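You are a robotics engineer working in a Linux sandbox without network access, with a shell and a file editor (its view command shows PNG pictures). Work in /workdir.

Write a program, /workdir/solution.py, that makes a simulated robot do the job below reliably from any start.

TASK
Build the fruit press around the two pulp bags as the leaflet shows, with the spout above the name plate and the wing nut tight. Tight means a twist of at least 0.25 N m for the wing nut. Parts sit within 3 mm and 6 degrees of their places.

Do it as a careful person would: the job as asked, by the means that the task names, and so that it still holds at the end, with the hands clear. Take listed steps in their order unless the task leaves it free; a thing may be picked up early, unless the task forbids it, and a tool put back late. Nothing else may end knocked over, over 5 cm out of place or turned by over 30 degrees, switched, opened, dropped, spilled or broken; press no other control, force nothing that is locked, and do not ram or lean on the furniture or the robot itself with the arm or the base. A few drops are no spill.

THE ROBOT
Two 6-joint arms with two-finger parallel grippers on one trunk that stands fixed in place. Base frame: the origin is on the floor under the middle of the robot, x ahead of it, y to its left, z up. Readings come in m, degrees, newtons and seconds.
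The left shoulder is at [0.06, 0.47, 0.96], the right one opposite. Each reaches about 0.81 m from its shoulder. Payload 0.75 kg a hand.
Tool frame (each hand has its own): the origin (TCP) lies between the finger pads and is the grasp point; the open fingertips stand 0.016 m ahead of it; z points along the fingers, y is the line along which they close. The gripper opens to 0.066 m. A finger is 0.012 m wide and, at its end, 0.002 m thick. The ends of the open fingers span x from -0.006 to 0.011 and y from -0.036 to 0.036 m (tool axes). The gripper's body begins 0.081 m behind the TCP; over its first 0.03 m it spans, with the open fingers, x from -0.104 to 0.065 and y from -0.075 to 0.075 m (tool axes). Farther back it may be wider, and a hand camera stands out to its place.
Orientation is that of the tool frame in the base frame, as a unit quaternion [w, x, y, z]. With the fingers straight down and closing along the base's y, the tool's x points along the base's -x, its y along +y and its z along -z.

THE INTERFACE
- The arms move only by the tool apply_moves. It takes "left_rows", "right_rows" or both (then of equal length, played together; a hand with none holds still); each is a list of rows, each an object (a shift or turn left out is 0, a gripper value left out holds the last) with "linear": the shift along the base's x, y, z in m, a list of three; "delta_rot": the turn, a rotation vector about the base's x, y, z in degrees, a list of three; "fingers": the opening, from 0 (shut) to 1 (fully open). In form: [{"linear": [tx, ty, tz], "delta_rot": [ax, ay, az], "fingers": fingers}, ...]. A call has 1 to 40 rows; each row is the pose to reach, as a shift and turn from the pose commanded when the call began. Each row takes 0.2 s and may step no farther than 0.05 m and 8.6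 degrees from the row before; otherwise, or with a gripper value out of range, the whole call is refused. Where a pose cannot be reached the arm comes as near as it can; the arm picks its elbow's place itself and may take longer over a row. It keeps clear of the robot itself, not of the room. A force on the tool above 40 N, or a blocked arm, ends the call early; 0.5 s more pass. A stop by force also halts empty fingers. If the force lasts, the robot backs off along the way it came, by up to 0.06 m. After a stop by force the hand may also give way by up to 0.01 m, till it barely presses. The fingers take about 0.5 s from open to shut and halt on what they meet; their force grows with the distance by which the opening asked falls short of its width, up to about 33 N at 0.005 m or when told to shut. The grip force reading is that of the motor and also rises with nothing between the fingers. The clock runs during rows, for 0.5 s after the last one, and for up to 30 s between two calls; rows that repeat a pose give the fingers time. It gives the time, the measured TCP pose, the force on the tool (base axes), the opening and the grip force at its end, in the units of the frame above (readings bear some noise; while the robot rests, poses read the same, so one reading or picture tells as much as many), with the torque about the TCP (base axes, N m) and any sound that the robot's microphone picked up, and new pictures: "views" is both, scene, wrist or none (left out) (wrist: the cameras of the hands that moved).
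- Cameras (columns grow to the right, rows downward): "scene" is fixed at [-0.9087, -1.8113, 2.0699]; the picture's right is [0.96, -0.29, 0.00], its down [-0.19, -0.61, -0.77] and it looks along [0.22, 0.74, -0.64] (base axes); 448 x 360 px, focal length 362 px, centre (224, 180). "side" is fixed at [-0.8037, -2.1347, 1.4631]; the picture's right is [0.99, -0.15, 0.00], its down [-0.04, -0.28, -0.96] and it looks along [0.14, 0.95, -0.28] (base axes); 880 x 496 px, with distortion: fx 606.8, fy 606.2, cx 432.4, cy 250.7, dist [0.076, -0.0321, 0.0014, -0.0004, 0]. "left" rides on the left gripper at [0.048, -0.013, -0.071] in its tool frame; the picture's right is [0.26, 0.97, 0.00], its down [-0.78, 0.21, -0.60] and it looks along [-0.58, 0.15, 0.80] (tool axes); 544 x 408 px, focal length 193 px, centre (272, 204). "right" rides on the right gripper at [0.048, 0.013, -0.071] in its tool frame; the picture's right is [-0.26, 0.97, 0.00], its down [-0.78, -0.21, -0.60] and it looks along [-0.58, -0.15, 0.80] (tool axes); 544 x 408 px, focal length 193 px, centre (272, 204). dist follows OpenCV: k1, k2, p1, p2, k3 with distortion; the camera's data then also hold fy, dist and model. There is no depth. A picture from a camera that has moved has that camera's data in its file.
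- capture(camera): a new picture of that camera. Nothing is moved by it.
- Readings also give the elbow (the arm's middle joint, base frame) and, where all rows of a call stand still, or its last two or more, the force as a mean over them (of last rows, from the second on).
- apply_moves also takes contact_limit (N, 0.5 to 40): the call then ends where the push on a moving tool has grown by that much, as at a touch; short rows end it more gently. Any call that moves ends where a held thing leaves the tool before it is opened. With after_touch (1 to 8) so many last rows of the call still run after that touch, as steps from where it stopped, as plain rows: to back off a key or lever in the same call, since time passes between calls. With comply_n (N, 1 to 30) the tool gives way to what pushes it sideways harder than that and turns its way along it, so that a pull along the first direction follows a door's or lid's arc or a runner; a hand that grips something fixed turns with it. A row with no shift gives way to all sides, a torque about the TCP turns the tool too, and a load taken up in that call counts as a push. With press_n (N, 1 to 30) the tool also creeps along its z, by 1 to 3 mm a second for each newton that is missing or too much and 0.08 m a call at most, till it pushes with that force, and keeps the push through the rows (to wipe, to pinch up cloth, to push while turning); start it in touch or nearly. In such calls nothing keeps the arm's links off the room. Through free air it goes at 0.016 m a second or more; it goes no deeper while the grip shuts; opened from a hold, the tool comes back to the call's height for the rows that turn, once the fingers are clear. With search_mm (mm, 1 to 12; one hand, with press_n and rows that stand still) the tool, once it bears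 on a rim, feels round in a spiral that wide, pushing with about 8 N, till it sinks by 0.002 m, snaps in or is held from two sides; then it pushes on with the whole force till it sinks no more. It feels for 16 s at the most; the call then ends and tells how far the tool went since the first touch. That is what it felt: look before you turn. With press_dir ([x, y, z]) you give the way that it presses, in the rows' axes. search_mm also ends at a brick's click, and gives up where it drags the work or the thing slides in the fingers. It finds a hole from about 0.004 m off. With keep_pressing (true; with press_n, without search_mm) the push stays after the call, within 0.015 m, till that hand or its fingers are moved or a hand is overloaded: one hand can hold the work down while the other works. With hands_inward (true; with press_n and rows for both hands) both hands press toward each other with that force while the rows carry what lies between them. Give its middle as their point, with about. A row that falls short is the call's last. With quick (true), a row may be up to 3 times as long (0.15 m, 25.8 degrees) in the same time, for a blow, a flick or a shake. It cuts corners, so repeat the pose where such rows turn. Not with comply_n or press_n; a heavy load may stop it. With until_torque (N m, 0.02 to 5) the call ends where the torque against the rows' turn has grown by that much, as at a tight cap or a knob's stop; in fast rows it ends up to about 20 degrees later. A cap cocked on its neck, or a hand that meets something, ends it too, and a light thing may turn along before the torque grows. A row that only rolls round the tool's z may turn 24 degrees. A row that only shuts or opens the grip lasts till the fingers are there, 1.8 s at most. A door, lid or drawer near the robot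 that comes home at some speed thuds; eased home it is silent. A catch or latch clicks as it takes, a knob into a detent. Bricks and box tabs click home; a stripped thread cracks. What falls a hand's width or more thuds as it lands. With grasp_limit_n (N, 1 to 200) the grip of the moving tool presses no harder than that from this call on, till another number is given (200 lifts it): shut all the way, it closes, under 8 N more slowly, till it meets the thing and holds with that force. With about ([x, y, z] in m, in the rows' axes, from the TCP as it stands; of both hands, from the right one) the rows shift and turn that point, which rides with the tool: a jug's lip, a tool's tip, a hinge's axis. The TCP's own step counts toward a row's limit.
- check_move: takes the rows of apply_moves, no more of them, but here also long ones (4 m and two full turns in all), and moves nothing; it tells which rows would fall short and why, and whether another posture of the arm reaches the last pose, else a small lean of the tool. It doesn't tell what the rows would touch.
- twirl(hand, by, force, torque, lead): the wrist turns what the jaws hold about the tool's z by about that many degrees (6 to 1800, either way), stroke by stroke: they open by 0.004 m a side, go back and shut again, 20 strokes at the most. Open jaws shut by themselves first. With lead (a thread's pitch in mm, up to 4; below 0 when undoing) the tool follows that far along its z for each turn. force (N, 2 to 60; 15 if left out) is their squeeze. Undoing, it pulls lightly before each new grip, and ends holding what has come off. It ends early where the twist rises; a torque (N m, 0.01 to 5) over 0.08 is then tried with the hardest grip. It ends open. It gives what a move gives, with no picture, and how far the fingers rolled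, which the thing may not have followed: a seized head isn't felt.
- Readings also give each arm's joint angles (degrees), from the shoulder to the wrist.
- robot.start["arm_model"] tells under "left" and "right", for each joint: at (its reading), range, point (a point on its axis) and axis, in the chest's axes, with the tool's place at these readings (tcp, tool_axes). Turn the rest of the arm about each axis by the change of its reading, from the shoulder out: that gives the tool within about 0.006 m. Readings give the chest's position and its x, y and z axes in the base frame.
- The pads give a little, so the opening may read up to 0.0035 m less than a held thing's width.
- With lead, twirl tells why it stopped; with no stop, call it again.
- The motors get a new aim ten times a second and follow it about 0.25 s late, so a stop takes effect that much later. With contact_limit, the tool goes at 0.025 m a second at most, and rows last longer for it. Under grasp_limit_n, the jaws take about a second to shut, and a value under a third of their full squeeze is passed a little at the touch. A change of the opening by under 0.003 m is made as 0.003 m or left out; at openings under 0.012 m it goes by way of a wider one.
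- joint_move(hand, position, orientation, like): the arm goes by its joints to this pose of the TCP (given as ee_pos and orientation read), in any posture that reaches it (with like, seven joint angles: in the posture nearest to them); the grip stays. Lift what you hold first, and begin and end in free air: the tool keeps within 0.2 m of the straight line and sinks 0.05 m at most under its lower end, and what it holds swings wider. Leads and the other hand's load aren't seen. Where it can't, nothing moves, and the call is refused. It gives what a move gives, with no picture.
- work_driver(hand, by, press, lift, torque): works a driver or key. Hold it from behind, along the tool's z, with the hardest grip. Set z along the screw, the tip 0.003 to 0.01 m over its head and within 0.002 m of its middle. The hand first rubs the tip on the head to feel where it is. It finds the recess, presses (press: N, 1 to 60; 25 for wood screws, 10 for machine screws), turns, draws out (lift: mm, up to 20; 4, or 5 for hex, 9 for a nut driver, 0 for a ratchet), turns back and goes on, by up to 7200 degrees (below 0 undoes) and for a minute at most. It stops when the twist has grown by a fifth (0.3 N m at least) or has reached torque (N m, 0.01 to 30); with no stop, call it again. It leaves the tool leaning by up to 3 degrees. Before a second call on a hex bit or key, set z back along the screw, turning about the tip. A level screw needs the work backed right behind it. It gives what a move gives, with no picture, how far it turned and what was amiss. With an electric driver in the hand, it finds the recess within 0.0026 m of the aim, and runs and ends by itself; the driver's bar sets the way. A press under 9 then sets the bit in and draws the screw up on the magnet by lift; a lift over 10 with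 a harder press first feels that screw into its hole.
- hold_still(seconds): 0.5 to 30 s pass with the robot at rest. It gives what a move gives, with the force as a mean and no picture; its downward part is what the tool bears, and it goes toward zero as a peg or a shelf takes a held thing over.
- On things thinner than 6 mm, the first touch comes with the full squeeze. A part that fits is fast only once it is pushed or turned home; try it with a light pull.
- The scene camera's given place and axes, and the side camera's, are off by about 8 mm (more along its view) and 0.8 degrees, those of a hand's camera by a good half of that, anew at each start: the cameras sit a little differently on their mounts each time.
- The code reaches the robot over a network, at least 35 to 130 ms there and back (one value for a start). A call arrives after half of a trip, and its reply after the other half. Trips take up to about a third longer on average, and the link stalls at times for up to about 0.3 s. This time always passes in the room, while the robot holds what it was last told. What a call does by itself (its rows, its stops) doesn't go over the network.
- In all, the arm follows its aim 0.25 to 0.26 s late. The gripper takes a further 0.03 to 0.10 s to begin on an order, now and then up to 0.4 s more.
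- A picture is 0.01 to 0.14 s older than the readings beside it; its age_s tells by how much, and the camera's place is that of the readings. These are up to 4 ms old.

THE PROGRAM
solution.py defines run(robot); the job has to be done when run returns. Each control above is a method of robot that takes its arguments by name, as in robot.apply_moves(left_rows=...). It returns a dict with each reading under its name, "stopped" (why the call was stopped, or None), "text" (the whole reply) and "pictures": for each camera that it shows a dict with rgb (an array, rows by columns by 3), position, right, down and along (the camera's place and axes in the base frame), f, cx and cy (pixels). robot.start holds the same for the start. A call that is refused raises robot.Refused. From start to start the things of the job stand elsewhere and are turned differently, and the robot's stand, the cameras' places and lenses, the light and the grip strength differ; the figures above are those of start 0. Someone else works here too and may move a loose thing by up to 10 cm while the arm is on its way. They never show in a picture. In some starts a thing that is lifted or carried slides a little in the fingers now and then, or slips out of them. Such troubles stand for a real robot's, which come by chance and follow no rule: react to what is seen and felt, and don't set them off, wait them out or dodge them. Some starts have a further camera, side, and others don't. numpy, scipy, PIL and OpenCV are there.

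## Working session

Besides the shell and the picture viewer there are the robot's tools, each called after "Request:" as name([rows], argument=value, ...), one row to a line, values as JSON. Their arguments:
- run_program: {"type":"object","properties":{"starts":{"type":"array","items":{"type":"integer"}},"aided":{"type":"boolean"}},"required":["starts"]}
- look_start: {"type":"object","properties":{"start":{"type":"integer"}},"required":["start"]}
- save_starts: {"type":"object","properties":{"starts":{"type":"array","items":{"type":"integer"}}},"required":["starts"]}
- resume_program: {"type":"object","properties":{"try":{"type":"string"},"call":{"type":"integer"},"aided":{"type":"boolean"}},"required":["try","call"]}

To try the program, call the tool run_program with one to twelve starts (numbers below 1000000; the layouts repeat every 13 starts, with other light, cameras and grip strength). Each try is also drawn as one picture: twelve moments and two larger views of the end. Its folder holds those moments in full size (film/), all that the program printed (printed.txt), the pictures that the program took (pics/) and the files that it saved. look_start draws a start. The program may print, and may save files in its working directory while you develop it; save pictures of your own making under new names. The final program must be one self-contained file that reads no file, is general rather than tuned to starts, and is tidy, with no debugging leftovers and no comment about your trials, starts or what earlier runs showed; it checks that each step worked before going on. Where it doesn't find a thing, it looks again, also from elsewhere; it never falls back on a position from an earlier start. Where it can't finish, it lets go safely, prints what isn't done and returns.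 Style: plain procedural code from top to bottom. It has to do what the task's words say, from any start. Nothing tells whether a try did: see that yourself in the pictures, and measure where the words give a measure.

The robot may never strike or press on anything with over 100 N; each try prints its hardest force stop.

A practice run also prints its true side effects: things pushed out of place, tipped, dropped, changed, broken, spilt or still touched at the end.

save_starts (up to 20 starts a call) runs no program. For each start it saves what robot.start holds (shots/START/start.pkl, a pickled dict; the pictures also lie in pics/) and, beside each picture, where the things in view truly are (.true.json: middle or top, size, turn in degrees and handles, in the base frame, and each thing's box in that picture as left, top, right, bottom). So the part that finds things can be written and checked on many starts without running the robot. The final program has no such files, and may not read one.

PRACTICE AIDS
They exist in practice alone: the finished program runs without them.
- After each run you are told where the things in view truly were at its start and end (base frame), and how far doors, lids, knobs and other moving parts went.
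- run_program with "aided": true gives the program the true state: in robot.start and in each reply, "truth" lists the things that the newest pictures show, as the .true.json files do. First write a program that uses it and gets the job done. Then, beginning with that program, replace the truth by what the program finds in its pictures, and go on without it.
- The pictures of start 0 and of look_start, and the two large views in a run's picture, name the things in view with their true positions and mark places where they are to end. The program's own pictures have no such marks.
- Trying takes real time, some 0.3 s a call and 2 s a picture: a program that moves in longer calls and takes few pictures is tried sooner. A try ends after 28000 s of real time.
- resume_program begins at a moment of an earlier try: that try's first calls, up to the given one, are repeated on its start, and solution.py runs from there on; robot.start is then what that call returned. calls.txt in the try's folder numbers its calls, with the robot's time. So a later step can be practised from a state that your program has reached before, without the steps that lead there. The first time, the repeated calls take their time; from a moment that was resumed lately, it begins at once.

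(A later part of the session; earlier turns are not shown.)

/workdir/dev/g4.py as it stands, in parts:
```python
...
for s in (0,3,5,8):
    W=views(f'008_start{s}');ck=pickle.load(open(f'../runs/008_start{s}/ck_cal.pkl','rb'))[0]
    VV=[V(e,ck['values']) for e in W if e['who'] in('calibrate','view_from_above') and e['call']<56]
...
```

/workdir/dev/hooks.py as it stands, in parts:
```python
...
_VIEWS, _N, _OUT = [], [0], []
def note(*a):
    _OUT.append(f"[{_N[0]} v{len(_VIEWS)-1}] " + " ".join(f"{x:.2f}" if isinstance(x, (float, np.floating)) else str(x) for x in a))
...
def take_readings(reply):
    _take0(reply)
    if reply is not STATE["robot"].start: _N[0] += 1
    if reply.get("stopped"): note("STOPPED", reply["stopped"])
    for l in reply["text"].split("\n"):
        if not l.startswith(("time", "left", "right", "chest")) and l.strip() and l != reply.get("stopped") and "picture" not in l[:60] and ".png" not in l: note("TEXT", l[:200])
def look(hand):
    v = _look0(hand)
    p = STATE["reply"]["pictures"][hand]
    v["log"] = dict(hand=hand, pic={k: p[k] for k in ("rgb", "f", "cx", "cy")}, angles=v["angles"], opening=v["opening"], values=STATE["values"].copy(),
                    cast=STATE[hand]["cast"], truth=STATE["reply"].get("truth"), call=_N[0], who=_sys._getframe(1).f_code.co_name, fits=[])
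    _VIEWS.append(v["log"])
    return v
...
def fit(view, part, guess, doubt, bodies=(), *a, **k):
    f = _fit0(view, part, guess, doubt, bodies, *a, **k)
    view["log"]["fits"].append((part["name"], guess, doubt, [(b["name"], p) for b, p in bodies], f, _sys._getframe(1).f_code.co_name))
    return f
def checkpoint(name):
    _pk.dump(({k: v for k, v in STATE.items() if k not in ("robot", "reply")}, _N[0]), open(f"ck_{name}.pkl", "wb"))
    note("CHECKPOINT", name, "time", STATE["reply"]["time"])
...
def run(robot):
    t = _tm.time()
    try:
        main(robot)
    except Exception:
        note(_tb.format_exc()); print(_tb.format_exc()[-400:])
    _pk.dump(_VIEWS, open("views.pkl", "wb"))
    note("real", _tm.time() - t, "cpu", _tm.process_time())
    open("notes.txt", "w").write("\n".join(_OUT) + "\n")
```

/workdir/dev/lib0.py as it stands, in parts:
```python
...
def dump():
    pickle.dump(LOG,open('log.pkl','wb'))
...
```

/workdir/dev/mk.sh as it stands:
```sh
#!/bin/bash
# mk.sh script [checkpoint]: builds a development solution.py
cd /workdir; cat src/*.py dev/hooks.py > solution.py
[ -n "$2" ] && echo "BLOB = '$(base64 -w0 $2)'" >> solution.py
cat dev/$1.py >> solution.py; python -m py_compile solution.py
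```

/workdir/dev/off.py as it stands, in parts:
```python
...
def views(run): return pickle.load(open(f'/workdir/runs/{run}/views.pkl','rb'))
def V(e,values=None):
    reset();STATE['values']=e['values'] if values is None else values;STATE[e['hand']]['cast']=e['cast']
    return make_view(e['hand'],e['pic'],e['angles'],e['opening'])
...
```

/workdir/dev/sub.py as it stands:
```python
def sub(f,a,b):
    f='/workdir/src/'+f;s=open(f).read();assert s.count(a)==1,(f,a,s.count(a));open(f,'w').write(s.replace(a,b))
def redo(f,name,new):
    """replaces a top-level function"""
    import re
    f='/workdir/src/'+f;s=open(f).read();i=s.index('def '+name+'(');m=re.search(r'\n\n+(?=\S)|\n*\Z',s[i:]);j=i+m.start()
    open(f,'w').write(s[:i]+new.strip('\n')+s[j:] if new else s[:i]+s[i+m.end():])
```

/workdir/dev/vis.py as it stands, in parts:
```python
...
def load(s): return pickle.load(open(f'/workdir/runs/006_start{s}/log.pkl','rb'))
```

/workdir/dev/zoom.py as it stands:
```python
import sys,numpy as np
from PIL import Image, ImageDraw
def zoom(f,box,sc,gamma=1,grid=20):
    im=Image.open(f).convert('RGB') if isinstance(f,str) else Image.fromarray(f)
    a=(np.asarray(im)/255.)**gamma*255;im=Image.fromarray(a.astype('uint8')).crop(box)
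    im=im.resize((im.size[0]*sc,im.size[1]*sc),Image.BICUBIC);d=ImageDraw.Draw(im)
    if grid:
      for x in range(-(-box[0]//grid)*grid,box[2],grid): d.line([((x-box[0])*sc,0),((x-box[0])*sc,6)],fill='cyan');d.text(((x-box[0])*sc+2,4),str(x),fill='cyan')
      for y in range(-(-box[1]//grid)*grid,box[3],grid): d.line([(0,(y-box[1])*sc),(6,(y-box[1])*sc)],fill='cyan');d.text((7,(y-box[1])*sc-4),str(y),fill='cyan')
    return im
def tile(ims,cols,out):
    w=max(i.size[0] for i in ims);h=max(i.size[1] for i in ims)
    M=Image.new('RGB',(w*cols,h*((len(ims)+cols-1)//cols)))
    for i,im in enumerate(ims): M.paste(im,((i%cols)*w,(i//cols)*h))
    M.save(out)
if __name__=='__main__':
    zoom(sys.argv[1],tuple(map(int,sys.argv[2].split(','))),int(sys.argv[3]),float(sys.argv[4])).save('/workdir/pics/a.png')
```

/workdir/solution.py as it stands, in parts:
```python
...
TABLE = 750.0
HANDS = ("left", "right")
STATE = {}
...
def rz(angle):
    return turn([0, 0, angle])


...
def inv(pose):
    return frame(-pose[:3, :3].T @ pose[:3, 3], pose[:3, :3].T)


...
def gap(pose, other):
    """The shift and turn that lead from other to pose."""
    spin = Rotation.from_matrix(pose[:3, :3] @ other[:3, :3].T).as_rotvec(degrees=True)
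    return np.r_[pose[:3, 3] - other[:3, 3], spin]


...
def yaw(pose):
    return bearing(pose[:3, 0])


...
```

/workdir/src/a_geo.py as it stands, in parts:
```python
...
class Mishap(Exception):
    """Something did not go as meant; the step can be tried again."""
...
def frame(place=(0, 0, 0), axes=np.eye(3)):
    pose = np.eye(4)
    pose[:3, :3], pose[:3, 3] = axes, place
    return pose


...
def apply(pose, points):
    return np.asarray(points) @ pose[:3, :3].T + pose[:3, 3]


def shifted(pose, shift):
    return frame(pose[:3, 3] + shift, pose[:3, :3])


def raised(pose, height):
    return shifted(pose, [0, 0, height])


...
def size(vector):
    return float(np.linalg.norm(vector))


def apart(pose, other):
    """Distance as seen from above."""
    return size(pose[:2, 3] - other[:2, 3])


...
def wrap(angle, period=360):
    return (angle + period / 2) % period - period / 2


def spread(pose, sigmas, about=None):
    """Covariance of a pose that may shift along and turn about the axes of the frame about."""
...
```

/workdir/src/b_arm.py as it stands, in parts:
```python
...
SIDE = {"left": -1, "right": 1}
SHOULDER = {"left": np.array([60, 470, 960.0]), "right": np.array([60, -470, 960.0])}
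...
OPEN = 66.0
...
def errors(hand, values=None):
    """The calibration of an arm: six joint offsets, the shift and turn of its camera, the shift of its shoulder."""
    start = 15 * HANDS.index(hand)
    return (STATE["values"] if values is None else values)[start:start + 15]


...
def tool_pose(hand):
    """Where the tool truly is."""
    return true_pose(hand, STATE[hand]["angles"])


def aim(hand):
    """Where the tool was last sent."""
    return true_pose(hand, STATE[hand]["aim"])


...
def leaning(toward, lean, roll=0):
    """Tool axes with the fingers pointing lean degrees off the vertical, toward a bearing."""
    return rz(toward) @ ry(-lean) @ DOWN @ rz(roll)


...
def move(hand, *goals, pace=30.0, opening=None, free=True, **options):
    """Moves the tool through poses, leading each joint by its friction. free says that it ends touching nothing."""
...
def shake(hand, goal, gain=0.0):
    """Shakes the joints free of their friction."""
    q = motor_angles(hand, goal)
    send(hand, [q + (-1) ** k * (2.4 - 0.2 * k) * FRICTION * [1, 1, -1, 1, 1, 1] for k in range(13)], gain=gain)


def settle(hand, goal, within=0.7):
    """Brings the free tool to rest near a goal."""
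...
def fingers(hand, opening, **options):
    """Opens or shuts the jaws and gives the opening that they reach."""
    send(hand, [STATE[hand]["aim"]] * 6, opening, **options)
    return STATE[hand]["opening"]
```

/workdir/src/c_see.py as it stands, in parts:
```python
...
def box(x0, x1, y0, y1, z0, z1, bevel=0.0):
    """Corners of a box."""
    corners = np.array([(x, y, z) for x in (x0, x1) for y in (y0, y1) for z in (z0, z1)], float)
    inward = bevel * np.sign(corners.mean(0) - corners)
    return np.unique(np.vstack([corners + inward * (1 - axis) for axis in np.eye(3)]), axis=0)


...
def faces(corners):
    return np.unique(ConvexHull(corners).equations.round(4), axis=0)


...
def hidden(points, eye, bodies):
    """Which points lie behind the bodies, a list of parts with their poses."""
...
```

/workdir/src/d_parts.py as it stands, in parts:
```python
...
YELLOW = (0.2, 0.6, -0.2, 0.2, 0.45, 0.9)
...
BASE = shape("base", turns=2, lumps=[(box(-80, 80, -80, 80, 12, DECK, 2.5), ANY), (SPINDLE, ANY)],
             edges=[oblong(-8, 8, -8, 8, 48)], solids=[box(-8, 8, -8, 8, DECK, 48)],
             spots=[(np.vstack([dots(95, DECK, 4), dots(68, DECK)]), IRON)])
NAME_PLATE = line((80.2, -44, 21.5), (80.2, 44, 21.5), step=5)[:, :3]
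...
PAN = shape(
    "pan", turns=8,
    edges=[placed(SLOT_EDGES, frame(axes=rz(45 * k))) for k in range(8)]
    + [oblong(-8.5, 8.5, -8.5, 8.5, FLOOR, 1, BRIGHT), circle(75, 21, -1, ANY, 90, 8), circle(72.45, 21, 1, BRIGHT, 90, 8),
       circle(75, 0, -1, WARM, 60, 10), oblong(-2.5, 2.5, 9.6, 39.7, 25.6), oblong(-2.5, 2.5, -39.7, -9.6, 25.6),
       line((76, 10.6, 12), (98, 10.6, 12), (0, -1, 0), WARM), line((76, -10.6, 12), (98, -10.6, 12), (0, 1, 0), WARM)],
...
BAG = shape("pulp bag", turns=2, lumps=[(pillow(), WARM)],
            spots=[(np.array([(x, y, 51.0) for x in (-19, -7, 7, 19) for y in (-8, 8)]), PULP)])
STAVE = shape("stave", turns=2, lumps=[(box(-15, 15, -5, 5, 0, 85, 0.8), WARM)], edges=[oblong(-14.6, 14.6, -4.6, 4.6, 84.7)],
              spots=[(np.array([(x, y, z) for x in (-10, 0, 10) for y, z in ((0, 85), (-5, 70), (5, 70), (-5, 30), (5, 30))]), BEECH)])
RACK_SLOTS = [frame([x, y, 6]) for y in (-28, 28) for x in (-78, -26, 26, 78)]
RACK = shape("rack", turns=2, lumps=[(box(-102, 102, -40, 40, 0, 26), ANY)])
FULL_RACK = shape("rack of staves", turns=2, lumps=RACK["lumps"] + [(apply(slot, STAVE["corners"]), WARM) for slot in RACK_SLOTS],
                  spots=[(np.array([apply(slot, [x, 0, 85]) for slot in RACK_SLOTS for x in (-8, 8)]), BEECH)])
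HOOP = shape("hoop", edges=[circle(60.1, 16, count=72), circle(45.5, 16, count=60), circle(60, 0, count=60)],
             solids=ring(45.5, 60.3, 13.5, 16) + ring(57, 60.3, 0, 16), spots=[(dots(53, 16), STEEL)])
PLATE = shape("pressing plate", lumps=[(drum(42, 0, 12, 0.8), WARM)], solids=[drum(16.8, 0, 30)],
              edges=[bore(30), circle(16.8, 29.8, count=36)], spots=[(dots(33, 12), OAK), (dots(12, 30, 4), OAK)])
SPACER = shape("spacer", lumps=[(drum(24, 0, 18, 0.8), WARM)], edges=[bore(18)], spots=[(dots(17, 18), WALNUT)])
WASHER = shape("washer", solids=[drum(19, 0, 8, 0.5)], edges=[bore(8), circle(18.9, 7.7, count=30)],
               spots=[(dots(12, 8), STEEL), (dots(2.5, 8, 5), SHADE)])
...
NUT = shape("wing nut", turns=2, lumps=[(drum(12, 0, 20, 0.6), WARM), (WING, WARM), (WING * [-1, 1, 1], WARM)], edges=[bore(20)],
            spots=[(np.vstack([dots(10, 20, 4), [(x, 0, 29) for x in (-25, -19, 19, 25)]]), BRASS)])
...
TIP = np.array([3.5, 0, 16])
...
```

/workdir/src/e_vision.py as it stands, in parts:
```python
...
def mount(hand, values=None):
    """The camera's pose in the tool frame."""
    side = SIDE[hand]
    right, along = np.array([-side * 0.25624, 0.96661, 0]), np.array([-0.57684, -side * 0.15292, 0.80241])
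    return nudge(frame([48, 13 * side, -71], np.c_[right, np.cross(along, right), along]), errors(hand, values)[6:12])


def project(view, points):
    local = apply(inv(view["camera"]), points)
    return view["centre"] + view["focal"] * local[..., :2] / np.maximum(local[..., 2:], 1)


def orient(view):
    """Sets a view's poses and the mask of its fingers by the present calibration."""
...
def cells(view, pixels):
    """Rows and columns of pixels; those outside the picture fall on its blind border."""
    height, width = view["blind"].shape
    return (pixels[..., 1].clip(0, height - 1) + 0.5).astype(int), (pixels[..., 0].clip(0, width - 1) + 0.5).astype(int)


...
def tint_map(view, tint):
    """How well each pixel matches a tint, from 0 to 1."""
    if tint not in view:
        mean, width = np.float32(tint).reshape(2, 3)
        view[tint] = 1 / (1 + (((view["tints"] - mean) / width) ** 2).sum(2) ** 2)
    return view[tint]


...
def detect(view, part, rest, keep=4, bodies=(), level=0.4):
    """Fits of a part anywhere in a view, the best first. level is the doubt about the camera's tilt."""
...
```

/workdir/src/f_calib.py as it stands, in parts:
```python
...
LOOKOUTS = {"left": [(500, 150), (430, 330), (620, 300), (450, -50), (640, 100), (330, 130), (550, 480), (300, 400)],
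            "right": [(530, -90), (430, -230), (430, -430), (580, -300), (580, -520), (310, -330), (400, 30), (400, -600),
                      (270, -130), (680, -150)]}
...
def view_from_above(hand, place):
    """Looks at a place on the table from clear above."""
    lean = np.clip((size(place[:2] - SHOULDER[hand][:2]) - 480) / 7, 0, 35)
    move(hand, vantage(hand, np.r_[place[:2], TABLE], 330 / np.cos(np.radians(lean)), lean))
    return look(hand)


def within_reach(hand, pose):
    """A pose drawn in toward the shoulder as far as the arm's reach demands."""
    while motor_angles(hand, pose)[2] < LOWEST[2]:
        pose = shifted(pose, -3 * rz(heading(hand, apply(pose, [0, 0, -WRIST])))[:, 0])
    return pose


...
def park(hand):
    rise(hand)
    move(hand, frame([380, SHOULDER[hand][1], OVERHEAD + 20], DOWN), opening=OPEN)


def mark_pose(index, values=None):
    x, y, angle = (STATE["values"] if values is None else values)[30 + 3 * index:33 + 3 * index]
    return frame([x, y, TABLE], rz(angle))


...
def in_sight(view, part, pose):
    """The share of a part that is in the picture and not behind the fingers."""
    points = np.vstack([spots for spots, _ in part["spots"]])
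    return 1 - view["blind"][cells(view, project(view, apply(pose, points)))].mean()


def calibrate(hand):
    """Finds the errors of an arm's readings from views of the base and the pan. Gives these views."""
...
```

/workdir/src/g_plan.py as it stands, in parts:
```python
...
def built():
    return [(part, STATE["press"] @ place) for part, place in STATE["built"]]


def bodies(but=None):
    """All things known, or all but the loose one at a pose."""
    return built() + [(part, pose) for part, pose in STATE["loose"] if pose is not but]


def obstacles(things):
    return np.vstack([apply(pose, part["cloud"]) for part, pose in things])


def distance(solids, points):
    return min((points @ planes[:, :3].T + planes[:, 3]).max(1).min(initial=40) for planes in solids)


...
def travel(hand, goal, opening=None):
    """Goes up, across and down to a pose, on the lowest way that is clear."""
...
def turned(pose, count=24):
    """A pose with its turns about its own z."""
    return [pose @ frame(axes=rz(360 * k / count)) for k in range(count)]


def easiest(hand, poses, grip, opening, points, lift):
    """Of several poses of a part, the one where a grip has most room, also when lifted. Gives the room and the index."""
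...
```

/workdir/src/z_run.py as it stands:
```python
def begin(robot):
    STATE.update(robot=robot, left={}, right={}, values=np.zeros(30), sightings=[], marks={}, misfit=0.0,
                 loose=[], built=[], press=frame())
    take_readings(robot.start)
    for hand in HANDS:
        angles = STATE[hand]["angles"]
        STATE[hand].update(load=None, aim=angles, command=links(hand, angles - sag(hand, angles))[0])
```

```bash
cd /workdir/dev && cat > d1.py <<'E'
from off import *
for s in map(int,sys.argv[1:]):
    W=views(f'008_start{s}');val=W[-1]['values']
    R={p['name']:[] for p in (WASHER,NUT,SPACER,PLATE)}
    for i,e in enumerate(W[:-6]):
        if e['hand']!='right': continue
        v=V(e,val)
        for p in (WASHER,NUT,SPACER,PLATE):
            for f in detect(v,p,frame([0,0,TABLE]),4):
                if f['merit']>.2: R[p['name']].append((f['pose'][:2,3],f['merit'],size(f['pose'][:3,3]-v['camera'][:3,3])))
    for n,r in R.items():
        r.sort(key=lambda x:-x[1]);out=[]
        while r:
            c=[x for x in r if size(x[0]-r[0][0])<15];r=[x for x in r if size(x[0]-r[0][0])>=15]
            out.append(f"{c[0][0].astype(int)} far {[int(100*x[1]) for x in c if x[2]>220]} near {[int(100*x[1]) for x in c if x[2]<=220]}".replace(', ',' '))
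        print(s,n,' | '.join(out[:4]))
E
(python d1.py 0 3 > /tmp/o1 & python d1.py 5 8 > /tmp/o2; wait); cat /tmp/o1 /tmp/o2
```

```text
0 washer [ 391 -200] far [69 63 59 58 57 48] near [68 63 59 57 57 56 56 56 55 54] | [428 443] far [35 31] near [] | [450 476] far [35 34 30 24] near [] | [481 476] far [35 32 29 27 25] near []
0 wing nut [ 401 -314] far [56 54 53 31] near [64 61 58 56 54 54 51 42] | [635 392] far [20] near []
0 spacer [ 482 -171] far [72 70 70 68 67 65 62 61 59 57 55] near [79 76 76 75 71 70] | [ 484 -100] far [75 73 71 70 67 66 65 65 65 65 64 63 62 62 60 59] near [72] | [802  34] far [37 36 33 30 27 25 23] near [] | [801  54] far [35 32 29] near []
0 pressing plate [ 494 -421] far [75 74 72 72 48] near [77 77 72 68 67] | [ 645 -221] far [21] near [] | [771  29] far [20 20] near [] | [ 644 -276] far [20] near []
3 washer [ 399 -401] far [63 61 60 53 52] near [58] | [ 822 -241] far [38 32] near [] | [ 827 -189] far [36] near [] | [ 833 -273] far [36 20] near []
3 wing nut [ 375 -565] far [50] near [66 63 52 45]
3 spacer [ 396 -245] far [71 64 63 61 55 55 53 52] near [] | [ 487 -347] far [71 64 62 59 58 57 39] near [] | [ 751 -258] far [30 28 27 26 26 25 20] near [] | [ 752 -275] far [26] near []
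3 pressing plate [ 535 -586] far [68 68 66 60 59 30] near [] | [ 607 -491] far [21] near [] | [ 750 -268] far [20 20] near [] | [ 621 -483] far [20] near []
5 washer [ 415 -322] far [68 68 67 66 63 59] near [63 63 61 58 58 57 54] | [455 335] far [40 27] near [] | [ 744 -108] far [38 32 26] near [] | [469 235] far [35 30 24] near []
5 wing nut [ 405 -492] far [60 42 34] near [70 69 69 66 49 46] | [430 -89] far [20] near []
5 spacer [ 374 -208] far [74 69 66 65 65 63 61 52] near [80 68 59] | [ 380 -116] far [78 69 66 64 63 61 56 54 54] near [] | [775 -74] far [35 34 33 31 30 24] near [] | [782  87] far [32 30 30 29 27 26] near []
5 pressing plate [ 524 -530] far [81 80 79 79 78 78 77 72 71 66] near [79 79] | [ 630 -333] far [30] near [] | [ 621 -391] far [27] near [] | [762 -87] far [23 23] near []
8 washer [ 446 -409] far [60 60 55 51] near [64 64 61 60 60 58 55 53 48 47 47] | [735  94] far [33] near [] | [727 216] far [33 30 30] near [] | [479 379] far [32 24] near []
8 wing nut [ 408 -337] far [43 40 39 25] near [64 62 62 57 52 52 52 43 40] | [ 396 -309] far [] near [22] | [ 412 -316] far [] near [21]
8 spacer [ 481 -322] far [72 60 57 42 35] near [74 72 71 71 69 68 62] | [ 448 -229] far [71 68 65 64 64 62 61 58 51] near [72] | [765 -61] far [29 25 24 23 23] near [] | [766 -79] far [29 25] near []
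8 pressing plate [ 516 -529] far [70 69 69 68 68 63 44] near [75 70 64] | [ 626 -363] far [25] near [] | [ 624 -328] far [20] near []
```

```bash
cd /workdir && cat > src/h_find.py <<'E'
# ---------------------------------------------------------------- finding things

def grip_at(point, toward, lean):
    """The tool's pose on a part with the fingertips at a point. A lean below 0 has the camera on top."""
    axes = leaning(toward + 180 * (lean < 0), lean)
    return frame(point - axes @ TIP, axes)


# For each part: the least merit of a true sighting, the ways it rests on the table, how many of its turns are alike,
# its width in the jaws, the slack of the open jaws, how far it must go straight up, and its grips, the best first.
BASE.update(merit=0.45, rests=[frame()], alike=1, width=16, slack=9,
            grips=[grip_at(rz(toward) @ [1, 0, 39], toward, lean) for lean in (50, -50) for toward in (0, 90, 180, 270)])
PAN.update(merit=0.35, rests=[frame()], alike=1, width=5, slack=7, lift=180,
           grips=[grip_at([0, 27 * side, 20], -90 * side, lean) for lean in (-38, -45, 38, 45) for side in (-1, 1)])
BAG.update(merit=0.24, rests=[frame([0, 0, 4])], alike=2, width=29, slack=6, lift=40,
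           grips=[grip_at([-13, 0, 30], 0, lean) for lean in (-43, 40, 47)])
STAVE.update(merit=0.3, rests=[frame()], alike=2, width=30, slack=7, lift=30,
             grips=[grip_at([0, -1.5, 73], 90, lean) for lean in (20, 12, 28, 36, 45)])
HOOP.update(merit=0.4, rests=[frame()], alike=24, width=15, slack=7, lift=110,
            grips=[grip_at([52.9, 0, 9], toward, lean) for lean in (20, 30, 40) for toward in (-90, 90)])
PLATE.update(merit=0.42, rests=[frame()], alike=24, width=34, slack=9, lift=110,
             grips=[grip_at([0, 0, 18], 0, lean) for lean in (0, 12, 24, 36)])
SPACER.update(merit=0.42, rests=[frame()], alike=24, width=48, slack=8, lift=80,
              grips=[grip_at([0, 0, 6], 0, lean) for lean in (0, 12, 24, 36)])
WASHER.update(merit=0.42, rests=[frame()], alike=24, width=38, slack=8, lift=45,
              grips=[grip_at([0, 0, 1.5 + lean / 15], 0, lean) for lean in (0, 12, 24, 36)])
NUT.update(merit=0.3, rests=[frame()], alike=2, width=24, slack=8, lift=35,
           grips=[grip_at([0, 0, 7], 0, lean) for lean in (0, 12, 24, 36)])
FULL_RACK.update(merit=0.42, rests=[frame()])


def known(part):
    return [pose for other, pose in STATE["loose"] if other is part]


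def forget(pose):
    STATE["loose"] = [thing for thing in STATE["loose"] if thing[1] is not pose]


def middle(part, pose):
    return apply(pose, (part["corners"].min(0) + part["corners"].max(0)) / 2)


def occupied(place):
    """Whether a place lies within a thing that is known."""
    for part, pose in bodies():
        local = apply(inv(pose), place)
        if (local > part["corners"].min(0) - 3).all() and (local < part["corners"].max(0) + 3).all():
            return True
    return False


def close_view(hand, place, distance=170):
    """Looks at a place from near by."""
    stances = [leaning(0, lean) for lean in (0, 15, 30, 45)]
    stances = [frame(-axes @ (mount(hand)[:3, 3] + distance * np.array([-0.1, 0, 1])), axes) for axes in stances]
    sides, points = turned(frame(place), 12), obstacles(bodies())
    options = [(*easiest(hand, sides, stance, OPEN, points, 0), stance) for stance in stances]
    _, index, stance = max(options, key=lambda option: min(option[0], 6))
    travel(hand, within_reach(hand, sides[index] @ stance), OPEN)
    return look(hand)


def sight_loose(view, part, pose, doubt=3.0):
    """Measures a loose part anew near a pose. Gives its pose, or None if it is not there."""
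    found = fit(view, part, pose, spread(pose, [doubt, doubt, 0.7, 0.3, 0.3, doubt if part["turns"] else 0.1]), bodies(pose))
    forget(pose)
    if found["merit"] < part["merit"]:
        return None
    STATE["loose"].append((part, found["pose"]))
    return found["pose"]


def sight_rack(view, pose):
    """Takes note of the rack and its staves, of which the pose may be off by one slot."""
    poses = [pose @ frame([shift, 0, 0]) for shift in (-52, 0, 52)]
    fits = [fit(view, FULL_RACK, pose, spread(pose, [2, 2, 0.7, 0.3, 0.3, 1]), count=500) for pose in poses]
    pose = max(fits, key=lambda found: found["merit"])["pose"]
    STATE["loose"] += [(RACK, pose)] + [(STAVE, pose @ slot) for slot in RACK_SLOTS]


def search(hand, *wanted):
    """Looks over the table till the wanted parts are known."""
    def missing(part):
        return len(known(part)) < sum(other is part for other in wanted)

    for place in LOOKOUTS[hand]:
        if not any(map(missing, wanted)):
            return
        view = view_from_above(hand, np.array(place))
        if missing(STAVE):
            for found in detect(view, FULL_RACK, frame([0, 0, TABLE]), 2, built())[:1]:
                if found["merit"] > FULL_RACK["merit"] and in_sight(view, FULL_RACK, found["pose"]) > 0.9:
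                    sight_rack(view, found["pose"])
        for part in {part["name"]: part for part in wanted if missing(part) and part is not STAVE}.values():
            fits = [found for rest in part["rests"] for found in detect(view, part, raised(rest, TABLE), 4, built())]
            for found in sorted(fits, key=lambda found: -found["merit"]):
                pose = found["pose"]
                if not missing(part) or found["merit"] < part["merit"] or occupied(middle(part, pose)):
                    continue
                if found["merit"] > 1.3 * part["merit"]:
                    STATE["loose"].append((part, pose))
                else:
                    sight_loose(close_view(hand, middle(part, pose)), part, pose)
    for part in filter(missing, wanted):
        raise Mishap(f"a {part['name']} is not to be found")


def sight_press(view, part, doubt=1.5, others=()):
    """Measures the press anew by the part of that kind that was built in last."""
    index = max(k for k, (other, _) in enumerate(STATE["built"]) if other is part)
    things = built()
    pose = things.pop(index)[1]
    found = fit(view, part, pose, spread(pose, [doubt, doubt, 0.7, 0.2, 0.2, doubt if part["turns"] else 0.01]), things + list(others))
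    if found["merit"] < 0.6 * part["merit"]:
        raise Mishap(f"the {part['name']} is not where it was")
    STATE["press"] = frame(found["pose"][:3, 3], rz(yaw(found["pose"]))) @ inv(STATE["built"][index][1])


def find_base(views):
    """Takes the base from the calibration and tells by the views on which side its name plate is."""
    def yellowness(pose):
        points, total = apply(pose, NAME_PLATE), 0
        for view in views:
            at = cells(view, project(view, points))
            total += tint_map(view, YELLOW)[at][~view["blind"][at] & ~hidden(points, view["camera"][:3, 3], [(BASE, pose)])].sum()
        return total

    views = [orient(view) for view in views]
    STATE.update(press=max(turned(mark_pose(STATE["marks"]["base"]), 4), key=yellowness), built=[(BASE, frame())])


E
cat > src/i_hand.py <<'E'
# ---------------------------------------------------------------- handling

def wide(part):
    return min(OPEN, part["width"] + 2 * part["slack"])


def choose_grip(hand, part, goals):
    """The loose part, the way to face it and the grip that suit both where it lies and one of the goals."""
    options, points = [], obstacles(built())
    at_goal = [easiest(hand, goals, grip, part["width"] + 4, points, part["lift"])[0] for grip in part["grips"]]
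    for pose in known(part):
        sides, points = turned(pose, part["alike"]), obstacles(bodies(pose))
        for rank, grip in enumerate(part["grips"]):
            room, index = easiest(hand, sides, grip, wide(part), points, 40)
            ease = min(room, at_goal[rank]) - 0.7 * rank - 0.004 * size(pose[:3, 3] - SHOULDER[hand])
            options.append((ease, pose, sides[index], grip))
    _, pose, side, grip = max(options, key=lambda option: option[0])
    pose[:] = side
    return pose, grip


def sight_load(view, doubt=1.0):
    """Measures how the load sits in the fingers."""
    arm = STATE[view["hand"]]
    part, held = arm["load"]
    pose = view["tool"] @ held
    slack = spread(pose, [1.5 * doubt, 0.5, doubt, 1, 3 * doubt, 1], view["tool"] @ frame(TIP))
    found = fit(view, part, pose, slack, built())
    if found["merit"] < 0.5 * part["merit"]:
        raise Mishap(f"the {part['name']} is not seen in the fingers")
    arm["load"] = part, inv(view["tool"]) @ found["pose"]


def close_on(hand, part):
    if abs(fingers(hand, 0) + 1.5 - part["width"]) > 3.5:
        raise Mishap(f"the fingers missed the {part['name']}")


def pick_up(hand, part, pose, grip):
    top = apply(pose, part["corners"])[:, 2].max()
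    hover = top + 18 - apply(pose @ grip, TIP)[2]
    travel(hand, raised(pose @ grip, hover), wide(part))
    pose = sight_loose(look(hand), part, pose)
    if pose is None:
        raise Mishap(f"the {part['name']} is not where it was")
    settle(hand, raised(pose @ grip, hover - 10), 1.5)
    move(hand, pose @ grip, pace=5, free=False)
    shake(hand, pose @ grip)
    forget(pose)
    close_on(hand, part)
    held = inv(tool_pose(hand)) @ pose
    held = frame([held[0, 3], inv(grip)[1, 3], held[2, 3]], inv(grip)[:3, :3])
    STATE[hand]["load"] = part, held
    move(hand, raised(aim(hand), 40), pace=6)
    sight_load(look(hand))


def let_go(hand, slack=None):
    part, held = STATE[hand]["load"]
    pose = tool_pose(hand) @ held
    fingers(hand, part["width"] + 2 * slack if slack else wide(part))
    STATE[hand]["load"] = None
    return pose


def free_spots(hand):
    """Places on the table near a hand with nothing around them."""
    points = obstacles(bodies() + [(BASE, WORKPLACE)])[:, :2]
    spots = [(x, -SIDE[hand] * y) for x in (270, 300, 330, 380) for y in range(260, 540, 20)]
    return frame([*max(spots, key=lambda spot: np.linalg.norm(points - spot, axis=1).min()), TABLE])


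def set_aside(hand, part, pose):
    """Moves a loose part to a free place on the table."""
    goals, others = turned(free_spots(hand)), [thing for thing in STATE["loose"] if thing[0] is part and thing[1] is not pose]
    for _, other in others:
        forget(other)
    pose, grip = choose_grip(hand, part, goals)
    STATE["loose"] += others
    pick_up(hand, part, pose, grip)
    grip = inv(STATE[hand]["load"][1])
    seat = goals[easiest(hand, goals, grip, wide(part), obstacles(bodies()), 40)[1]] @ grip
    travel(hand, raised(seat, 15))
    move(hand, raised(seat, -1), pace=4, free=False)
    STATE["loose"].append((part, let_go(hand)))
    move(hand, raised(seat, 40), pace=10)


# ---------------------------------------------------------------- drawing the base near

WORKPLACE = frame([320, -130, TABLE], rz(167))      # here the right hand reaches all round the press from above


def base_way():
    """Poses of the base some 10 mm apart: first toward the robot, then sideways to the workplace."""
    start, end = STATE["press"][:2, 3], WORKPLACE[:2, 3]
    ends = np.r_[0, np.cumsum(np.abs(end - start))]
    twist = wrap(yaw(WORKPLACE) - yaw(STATE["press"]), 45)
    return [frame([np.interp(s, ends[:2], [start[0], end[0]]), np.interp(s, ends[1:], [start[1], end[1]]), TABLE],
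                  rz(yaw(STATE["press"]) + twist * min(1, s / (0.6 * ends[2]))))
            for s in np.linspace(0, ends[2], int(ends[2] / 10) + 2)]


def in_the_way(part, pose):
    footprint = [faces(box(-80, 80, -80, 80, -50, 300))]
    return min(distance(footprint, apply(inv(base) @ pose, part["cloud"])) for base in base_way()) < 15


def draw_base():
    """Grips the base by its square key and slides it as far along its way as one grip allows."""
    way, options = base_way(), []
    for hand in HANDS:
        for grip in BASE["grips"]:
            count = 0
            for base in way:
                if easiest(hand, [base], grip, wide(BASE), obstacles(STATE["loose"] + [(BASE, base)]), 30)[0] < 2:
                    break
                count += 1
            options.append((count, hand, grip))
    count, hand, grip = max(options, key=lambda option: option[:2])
    note("draw", len(way), [o[0] for o in options])
    if count < 2:
        raise Mishap("the base cannot be gripped")
    use(hand)
    back = frame([0, 0, -45])
    travel(hand, STATE["press"] @ grip @ back, wide(BASE))
    sight_press(look(hand), BASE, 3)
    settle(hand, STATE["press"] @ grip @ frame([0, 0, -22]), 1.5)
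    move(hand, STATE["press"] @ grip, pace=5, free=False)
    shake(hand, aim(hand))
    close_on(hand, BASE)
    grip = inv(STATE["press"]) @ tool_pose(hand)
    goal = way[count - 1] @ grip
    move(hand, *[base @ grip for base in way[1:count]], pace=7, free=False)
    for _ in range(4):
        lag = gap(goal, tool_pose(hand))
        note("lag", lag, STATE["reply"][hand + "_force"], STATE[hand]["opening"])
        if size(lag[:2]) < 6:
            break
        move(hand, shifted(aim(hand), np.clip(lag[:3], -15, 15) * [1, 1, 0]), pace=4, free=False)
    move(hand, tool_pose(hand), pace=6, free=False)
    base = tool_pose(hand) @ inv(grip)
    STATE["press"] = frame([*base[:2, 3], TABLE], rz(yaw(base)))
    fingers(hand, wide(BASE))
    move(hand, aim(hand) @ back, pace=8)
    sight_press(look(hand), BASE, 4)
    note("base", gap(STATE["press"], base), gap(STATE["press"], WORKPLACE))


def use(hand):
    """Parks the other arm."""
    if STATE["busy"] != hand:
        park(STATE["busy"])
    STATE["busy"] = hand


def bring_base_near():
    for _ in range(5):
        if apart(STATE["press"], WORKPLACE) < 18:
            return
        for part, pose in list(STATE["loose"]):
            if "grips" in part and in_the_way(part, pose):
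                use("right")
                set_aside("right", part, pose)
        draw_base()


E
cd dev && python - <<'E'
from sub import *
sub('z_run.py','press=frame())','press=frame(), busy="right")')
s=open('hooks.py').read()
s=s.replace('''    view["log"]["fits"].append(''','''    who = _sys._getframe(1).f_code.co_name
    if who != "detect": note(who, part["name"], f["merit"], gap(f["pose"], guess))
    if "log" in view: view["log"]["fits"].append(''')
i=s.index('def checkpoint');j=s.index('def run')
s=s[:i]+'''import io as _io
class _P(_pk.Pickler):
    def persistent_id(self, o): return o["name"] if isinstance(o, dict) and "lumps" in o else None
class _U(_pk.Unpickler):
    def persistent_load(self, n): return next(p for p in globals().values() if isinstance(p, dict) and p.get("name") == n and "lumps" in p)
def checkpoint(name):
    with open(f"ck_{name}.pkl", "wb") as f: _P(f).dump(({k: v for k, v in STATE.items() if k not in ("robot", "reply")}, _N[0]))
    note("CHECKPOINT", name, "time", STATE["reply"]["time"])
def restore(robot, blob):
    s, _N[0] = _U(_io.BytesIO(_b64.b64decode(blob))).load()
    STATE.update(s, robot=robot)
    take_readings(robot.start)
'''+s[j:]
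open('hooks.py','w').write(s)
E
cat > s1.py <<'E'
def main(robot):
    begin(robot)
    views = []
    for hand in HANDS:
        use(hand); views += calibrate(hand); note(hand, errors(hand), STATE["misfit"])
    find_base(views)
    if "pan" in STATE["marks"]: STATE["loose"].append((PAN, mark_pose(STATE["marks"]["pan"])))
    checkpoint("cal")
    search("right", SPACER, SPACER, WASHER, NUT, PLATE, STAVE)
    for p, X in STATE["loose"]: note(p["name"], X[:3, 3], in_the_way(p, X))
    checkpoint("seen")
    bring_base_near()
    checkpoint("near")
E
./mk.sh s1
```

```text
(no output)
```

Request:
run_program(starts=[0,3,5,8], aided=true)

```text
start 0: the program ran to its end; ended at 321 s after 109 calls; force stops 0; side effects: press base is still touched; picture: runs/009_start0/film.png
truly, at the start (base frame, m): press base middle [0.547, 0.023, 0.851], turned -88.0 degrees; juice pan middle [0.541, 0.205, 0.763], turned -86.0 degrees; pulp bag middle [0.634, 0.364, 0.781], turned -2.0 degrees; pulp bag middle [0.636, 0.424, 0.781], turned -2.0 degrees; basket stave middle [0.557, -0.141, 0.798], turned -71.0 degrees; basket stave middle [0.574, -0.19, 0.798], turned -71.0 degrees; basket stave middle [0.591, -0.239, 0.798], turned -71.0 degrees; basket stave middle [0.607, -0.288, 0.798], turned -71.0 degrees; basket stave middle [0.611, -0.123, 0.798], turned -71.0 degrees; basket stave middle [0.627, -0.172, 0.798], turned -71.0 degrees; basket stave middle [0.644, -0.221, 0.798], turned -71.0 degrees; basket stave middle [0.66, -0.271, 0.798], turned -71.0 degrees; basket hoop middle [0.46, 0.425, 0.758], turned -72.0 degrees; pressing plate middle [0.496, -0.42, 0.765], turned -75.0 degrees; spacer block middle [0.484, -0.102, 0.759], turned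 -88.0 degrees; spacer block middle [0.484, -0.171, 0.759], turned -106.0 degrees
truly, at the end (base frame, m): press base middle [0.38, 0.046, 0.851], turned -95.0 degrees; juice pan middle [0.54, 0.209, 0.763], turned -88.0 degrees; pulp bag middle [0.634, 0.364, 0.781], turned -2.0 degrees; pulp bag middle [0.636, 0.424, 0.781], turned -2.0 degrees; basket stave middle [0.557, -0.141, 0.798], turned -71.0 degrees; basket stave middle [0.574, -0.19, 0.798], turned -71.0 degrees; basket stave middle [0.591, -0.239, 0.798], turned -71.0 degrees; basket stave middle [0.607, -0.288, 0.798], turned -71.0 degrees; basket stave middle [0.611, -0.123, 0.798], turned -71.0 degrees; basket stave middle [0.627, -0.172, 0.798], turned -71.0 degrees; basket stave middle [0.644, -0.221, 0.798], turned -71.0 degrees; basket stave middle [0.66, -0.271, 0.798], turned -71.0 degrees; basket hoop middle [0.46, 0.425, 0.758], turned -72.0 degrees; pressing plate middle [0.496, -0.42, 0.765], turned -75.0 degrees; spacer block middle [0.27, -0.519, 0.759], turned 167.0 degrees; spacer block middle [0.484, -0.171, 0.759], turned -106.0 degrees
~~^^^^^^^^^^^^^^^^^^^^^^^^^^^^^^^^^^^^^^^^^^^^^^^^^^^^^^^^^^^^^^^^^^^
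  File "solution.py", line 253, in move
    return send(hand, rows + [rows[-1], rows[-1], path[-1]], opening, 0.5 * free, **options)
  File "solution.py", line 221, in send
    raise Mishap(STATE["reply"]["stopped"])
<run_path>.Mishap: stopped in row 9 (left hand): the arm was blocked; the commanded pose is now the measured one

start 3: the program ran to its end; ended at 230 s after 74 calls; force stops 0; side effects: none; picture: runs/009_start3/film.png
truly, at the start (base frame, m): press base middle [0.561, -0.191, 0.851], turned -86.0 degrees; juice pan middle [0.506, 0.014, 0.763], turned -88.0 degrees; pulp bag middle [0.711, 0.178, 0.781], turned 14.0 degrees; pulp bag middle [0.696, 0.236, 0.781], turned 14.0 degrees; basket stave middle [0.564, -0.336, 0.798], turned -89.0 degrees; basket stave middle [0.565, -0.388, 0.798], turned -89.0 degrees; basket stave middle [0.566, -0.44, 0.798], turned -89.0 degrees; basket stave middle [0.567, -0.492, 0.798], turned -89.0 degrees; basket stave middle [0.62, -0.335, 0.798], turned -89.0 degrees; basket stave middle [0.621, -0.387, 0.798], turned -89.0 degrees; basket stave middle [0.622, -0.439, 0.798], turned -89.0 degrees; basket stave middle [0.623, -0.491, 0.798], turned -89.0 degrees; basket hoop middle [0.419, 0.235, 0.758], turned -88.0 degrees; pressing plate middle [0.537, -0.585, 0.765], turned -79.0 degrees; spacer block middle [0.402, -0.247, 0.759], turned -91.0 degrees; spacer block middle [0.49, -0.349, 0.759], turned -91.0 degrees
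truly, at the end (base frame, m): press base middle [0.561, -0.191, 0.851], turned -86.0 degrees; juice pan middle [0.506, 0.014, 0.763], turned -88.0 degrees; pulp bag middle [0.711, 0.178, 0.781], turned 14.0 degrees; pulp bag middle [0.696, 0.236, 0.781], turned 14.0 degrees; basket stave middle [0.564, -0.336, 0.798], turned -89.0 degrees; basket stave middle [0.565, -0.388, 0.798], turned -89.0 degrees; basket stave middle [0.566, -0.44, 0.798], turned -89.0 degrees; basket stave middle [0.567, -0.492, 0.798], turned -89.0 degrees; basket stave middle [0.62, -0.335, 0.798], turned -89.0 degrees; basket stave middle [0.621, -0.387, 0.798], turned -89.0 degrees; basket stave middle [0.622, -0.439, 0.798], turned -89.0 degrees; basket stave middle [0.623, -0.491, 0.798], turned -89.0 degrees; basket hoop middle [0.419, 0.235, 0.758], turned -88.0 degrees; pressing plate middle [0.537, -0.585, 0.765], turned -79.0 degrees; spacer block middle [0.277, -0.341, 0.759], turned -91.0 degrees; spacer block middle [0.49, -0.349, 0.759], turned -91.0 degrees
 recent call last):
  File "solution.py", line 1274, in run
    main(robot)
    ~~~~^^^^^^^
  File "solution.py", line 1291, in main
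    bring_base_near()
    ~~~~~~~~~~~~~~~^^
  File "solution.py", line 1220, in bring_base_near
    draw_base()
    ~~~~~~~~~^^
  File "solution.py", line 1178, in draw_base
    raise Mishap("the base cannot be gripped")
<run_path>.Mishap: the base cannot be gripped

start 5: the program ran to its end; ended at 231 s after 78 calls; force stops 0; side effects: none; picture: runs/009_start5/film.png
truly, at the start (base frame, m): press base middle [0.523, -0.067, 0.851], turned -84.0 degrees; juice pan middle [0.545, 0.111, 0.763], turned -90.0 degrees; pulp bag middle [0.648, 0.262, 0.781], turned 6.0 degrees; pulp bag middle [0.642, 0.321, 0.781], turned 6.0 degrees; basket stave middle [0.591, -0.237, 0.798], turned -97.0 degrees; basket stave middle [0.585, -0.288, 0.798], turned -97.0 degrees; basket stave middle [0.578, -0.34, 0.798], turned -97.0 degrees; basket stave middle [0.572, -0.392, 0.798], turned -97.0 degrees; basket stave middle [0.647, -0.244, 0.798], turned -97.0 degrees; basket stave middle [0.64, -0.295, 0.798], turned -97.0 degrees; basket stave middle [0.634, -0.347, 0.798], turned -97.0 degrees; basket stave middle [0.628, -0.398, 0.798], turned -97.0 degrees; basket hoop middle [0.48, 0.294, 0.758], turned -67.0 degrees; pressing plate middle [0.532, -0.521, 0.765], turned -66.0 degrees; spacer block middle [0.384, -0.112, 0.759], turned -69.0 degrees; spacer block middle [0.38, -0.203, 0.759], turned -86.0 degrees
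truly, at the end (base frame, m): press base middle [0.523, -0.067, 0.851], turned -84.0 degrees; juice pan middle [0.545, 0.111, 0.763], turned -90.0 degrees; pulp bag middle [0.648, 0.262, 0.781], turned 6.0 degrees; pulp bag middle [0.642, 0.321, 0.781], turned 6.0 degrees; basket stave middle [0.591, -0.237, 0.798], turned -97.0 degrees; basket stave middle [0.585, -0.288, 0.798], turned -97.0 degrees; basket stave middle [0.578, -0.34, 0.798], turned -97.0 degrees; basket stave middle [0.572, -0.392, 0.798], turned -97.0 degrees; basket stave middle [0.647, -0.244, 0.798], turned -97.0 degrees; basket stave middle [0.64, -0.295, 0.798], turned -97.0 degrees; basket stave middle [0.634, -0.347, 0.798], turned -97.0 degrees; basket stave middle [0.628, -0.398, 0.798], turned -97.0 degrees; basket hoop middle [0.48, 0.294, 0.758], turned -67.0 degrees; pressing plate middle [0.532, -0.521, 0.765], turned -66.0 degrees; spacer block middle [0.295, -0.126, 0.759], turned -71.0 degrees; spacer block middle [0.276, -0.396, 0.759], turned 3.0 degrees
~~~^^
  File "solution.py", line 1219, in bring_base_near
    set_aside("right", part, pose)
    ~~~~~~~~~^^^^^^^^^^^^^^^^^^^^^
  File "solution.py", line 1135, in set_aside
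    pick_up(hand, part, pose, grip)
    ~~~~~~~^^^^^^^^^^^^^^^^^^^^^^^^
  File "solution.py", line 1100, in pick_up
    raise Mishap(f"the {part['name']} is not where it was")
<run_path>.Mishap: the spacer is not where it was

start 8: the program ran to its end; ended at 199 s after 65 calls; force stops 0; side effects: none; picture: runs/009_start8/film.png
truly, at the start (base frame, m): press base middle [0.498, -0.068, 0.851], turned -72.0 degrees; juice pan middle [0.528, 0.125, 0.763], turned -90.0 degrees; pulp bag middle [0.639, 0.257, 0.781], turned 1.0 degrees; pulp bag middle [0.638, 0.317, 0.781], turned 1.0 degrees; basket stave middle [0.575, -0.22, 0.798], turned -85.0 degrees; basket stave middle [0.579, -0.272, 0.798], turned -85.0 degrees; basket stave middle [0.584, -0.324, 0.798], turned -85.0 degrees; basket stave middle [0.588, -0.376, 0.798], turned -85.0 degrees; basket stave middle [0.631, -0.216, 0.798], turned -85.0 degrees; basket stave middle [0.635, -0.267, 0.798], turned -85.0 degrees; basket stave middle [0.639, -0.319, 0.798], turned -85.0 degrees; basket stave middle [0.644, -0.371, 0.798], turned -85.0 degrees; basket hoop middle [0.489, 0.331, 0.758], turned -55.0 degrees; pressing plate middle [0.526, -0.523, 0.765], turned -87.0 degrees; spacer block middle [0.455, -0.228, 0.759], turned -83.0 degrees; spacer block middle [0.488, -0.319, 0.759], turned -84.0 degrees
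truly, at the end (base frame, m): press base middle [0.498, -0.068, 0.851], turned -72.0 degrees; juice pan middle [0.528, 0.125, 0.763], turned -90.0 degrees; pulp bag middle [0.639, 0.257, 0.781], turned 1.0 degrees; pulp bag middle [0.638, 0.317, 0.781], turned 1.0 degrees; basket stave middle [0.575, -0.22, 0.798], turned -85.0 degrees; basket stave middle [0.579, -0.272, 0.798], turned -85.0 degrees; basket stave middle [0.584, -0.324, 0.798], turned -85.0 degrees; basket stave middle [0.588, -0.376, 0.798], turned -85.0 degrees; basket stave middle [0.631, -0.216, 0.798], turned -85.0 degrees; basket stave middle [0.635, -0.267, 0.798], turned -85.0 degrees; basket stave middle [0.639, -0.319, 0.798], turned -85.0 degrees; basket stave middle [0.644, -0.371, 0.798], turned -85.0 degrees; basket hoop middle [0.489, 0.331, 0.758], turned -55.0 degrees; pressing plate middle [0.526, -0.523, 0.765], turned -87.0 degrees; spacer block middle [0.455, -0.228, 0.759], turned -83.0 degrees; spacer block middle [0.488, -0.319, 0.759], turned -84.0 degrees
~~~~~~^^
  File "solution.py", line 1219, in bring_base_near
    set_aside("right", part, pose)
    ~~~~~~~~~^^^^^^^^^^^^^^^^^^^^^
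  File "solution.py", line 1135, in set_aside
    pick_up(hand, part, pose, grip)
    ~~~~~~~^^^^^^^^^^^^^^^^^^^^^^^^
  File "solution.py", line 1100, in pick_up
    raise Mishap(f"the {part['name']} is not where it was")
<run_path>.Mishap: the pan is not where it was
```

```bash
cd /workdir && sed -i 's/print(_tb.format_exc()\[-400:\])/print(_tb.format_exc().strip().split("\\n")[-1][:150])/' dev/hooks.py; grep -v "^ \|stave \[" runs/009_start0/notes.txt | cut -c1-200; for s in 3 5 8; do echo; grep -v "^ \|stave \[\|sight_rack" runs/009_start$s/notes.txt | tail -n +5| cut -c1-200; done
```

```text
[26 v8] sight_fingers fingers 0.65 [ 0.6 -0.3 -0.3 -0.   0.  -0. ]
[26 v8] left [ 0.   0.1 -0.2 -3.   0.4  2.1  8.1  0.4 -4.5  0.1 -0.  -0.  -0.   0.  -1.8] 51.59
[52 v17] sight_fingers fingers 0.65 [ 0.2 -0.2  0.3  0.1  0.1 -0.1]
[52 v17] right [-0.7 -0.3 -0.   2.3  0.7 -0.5  8.9  5.9 -1.5  0.   0.  -0.1  0.6 -1.2 -0.1] 78.39
[52 v17] CHECKPOINT cal time 161.20
[54 v18] sight_rack rack of staves 0.50 [-0.   0.   0.1  0.   0.   0. ]
[54 v18] sight_rack rack of staves 0.74 [-0.  0.  0.  0.  0. -0.]
[54 v18] sight_rack rack of staves 0.48 [-0.  -0.1 -0.  -0.   0.1 -0.1]
[56 v19] pan [551.5 208.1 750. ] False
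[56 v19] rack [ 607.3 -204.4  750.6] False
[56 v19] spacer [ 482.5 -170.2  749.8] False
[56 v19] spacer [ 483.3 -100.2  749.9] True
[56 v19] washer [ 391.9 -199.1  749.9] True
[56 v19] wing nut [ 402.4 -314.5  749.5] False
[56 v19] pressing plate [ 495.9 -421.1  749.6] False
[56 v19] CHECKPOINT seen time 171.90
[59 v20] sight_loose spacer 0.67 [-0.1 -0.7  0.6  0.  -0.   0. ]
[69 v21] sight_load spacer 0.61 [ 0.2  0.3  0.7  0.3 -0.2  0.1]
[79 v22] sight_loose washer 0.56 [-0.2  0.7  0.3  0.  -0.  -0. ]
[86 v23] sight_load washer 0.34 [ 1.1  0.6  0.3 -1.4  1.4  0. ]
[92 v23] draw 40 [0, 40, 22, 0, 0, 0, 18, 0, 0, 0, 0, 0, 0, 0, 0, 0]
[98 v24] sight_press base 0.56 [-0.4  1.2 -0.8 -0.1  0.1 -0. ]
[109 v24] STOPPED stopped in row 9 (left hand): the arm was blocked; the commanded pose is now the measured one
[109 v24] TEXT stops so far: 1
[109 v24] Traceback (most recent call last):
<run_path>.Mishap: stopped in row 9 (left hand): the arm was blocked; the commanded pose is now the measured one

[109 v24] real 219.01 cpu 43.88

[51 v17] CHECKPOINT cal time 166.40
[57 v20] sight_loose washer 0.49 [ 0.1  2.5  0.   0.  -0.   0. ]
[59 v21] pan [514.7  17.8 750. ] False
[59 v21] rack [ 588.7 -415.2  751.5] False
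[59 v21] spacer [ 397.2 -246.8  749.9] True
[59 v21] spacer [ 485.6 -350.7  749.9] False
[59 v21] washer [ 400.5 -398.8  750.2] False
[59 v21] pressing plate [ 532.7 -590.1  750.3] False
[59 v21] wing nut [ 374.2 -567.5  749.7] False
[59 v21] CHECKPOINT seen time 189.40
[61 v22] sight_loose spacer 0.64 [-0.1  0.4  1.5 -0.  -0.1  0. ]
[69 v23] sight_load spacer 0.61 [-0.5  0.   1.1  0.3 -1.  -0.1]
[74 v23] draw 31 [0, 0, 0, 0, 0, 0, 0, 0, 0, 0, 0, 0, 0, 0, 0, 0]
[74 v23] Traceback (most recent call last):
<run_path>.Mishap: the base cannot be gripped

[74 v23] real 166.51 cpu 45.68

[51 v17] CHECKPOINT cal time 156.50
[59 v21] pan [556.1 104.5 750. ] False
[59 v21] spacer [ 375.1 -208.5  749.2] True
[59 v21] spacer [ 380.9 -117.6  749.4] True
[59 v21] washer [ 417.8 -322.   749.7] False
[59 v21] pressing plate [ 523.3 -530.4  750. ] False
[59 v21] wing nut [ 405.5 -491.6  749.6] False
[59 v21] rack [ 600.7 -325.6  751.8] False
[59 v21] CHECKPOINT seen time 177.50
[61 v22] sight_loose spacer 0.75 [-0.  -1.   0.8 -0.  -0.   0. ]
[68 v23] sight_load spacer 0.68 [-0.2 -0.6  0.9 -0.5  0.2 -0. ]
[78 v24] sight_loose spacer 0.00 [ 0.  0.  0.  0. -0. -0.]
[78 v24] Traceback (most recent call last):
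<run_path>.Mishap: the spacer is not where it was

[78 v24] real 163.92 cpu 38.44

[50 v17] CHECKPOINT cal time 158.80
[62 v23] pan [535.3 122.6 750. ] True
[62 v23] spacer [ 446.5 -231.9  749.4] False
[62 v23] spacer [ 478.9 -323.9  749.6] False
[62 v23] washer [ 444.2 -410.1  750. ] False
[62 v23] wing nut [ 406.4 -338.8  749.5] False
[62 v23] pressing plate [ 515.  -529.4  749.5] False
[62 v23] rack [ 600.3 -301.4  751.5] False
[62 v23] CHECKPOINT seen time 189.40
[65 v24] sight_loose pan 0.00 [0. 0. 0. 0. 0. 0.]
[65 v24] Traceback (most recent call last):
<run_path>.Mishap: the pan is not where it was

[65 v24] real 146.20 cpu 40.61
```

View /workdir/runs/009_start0/film.png

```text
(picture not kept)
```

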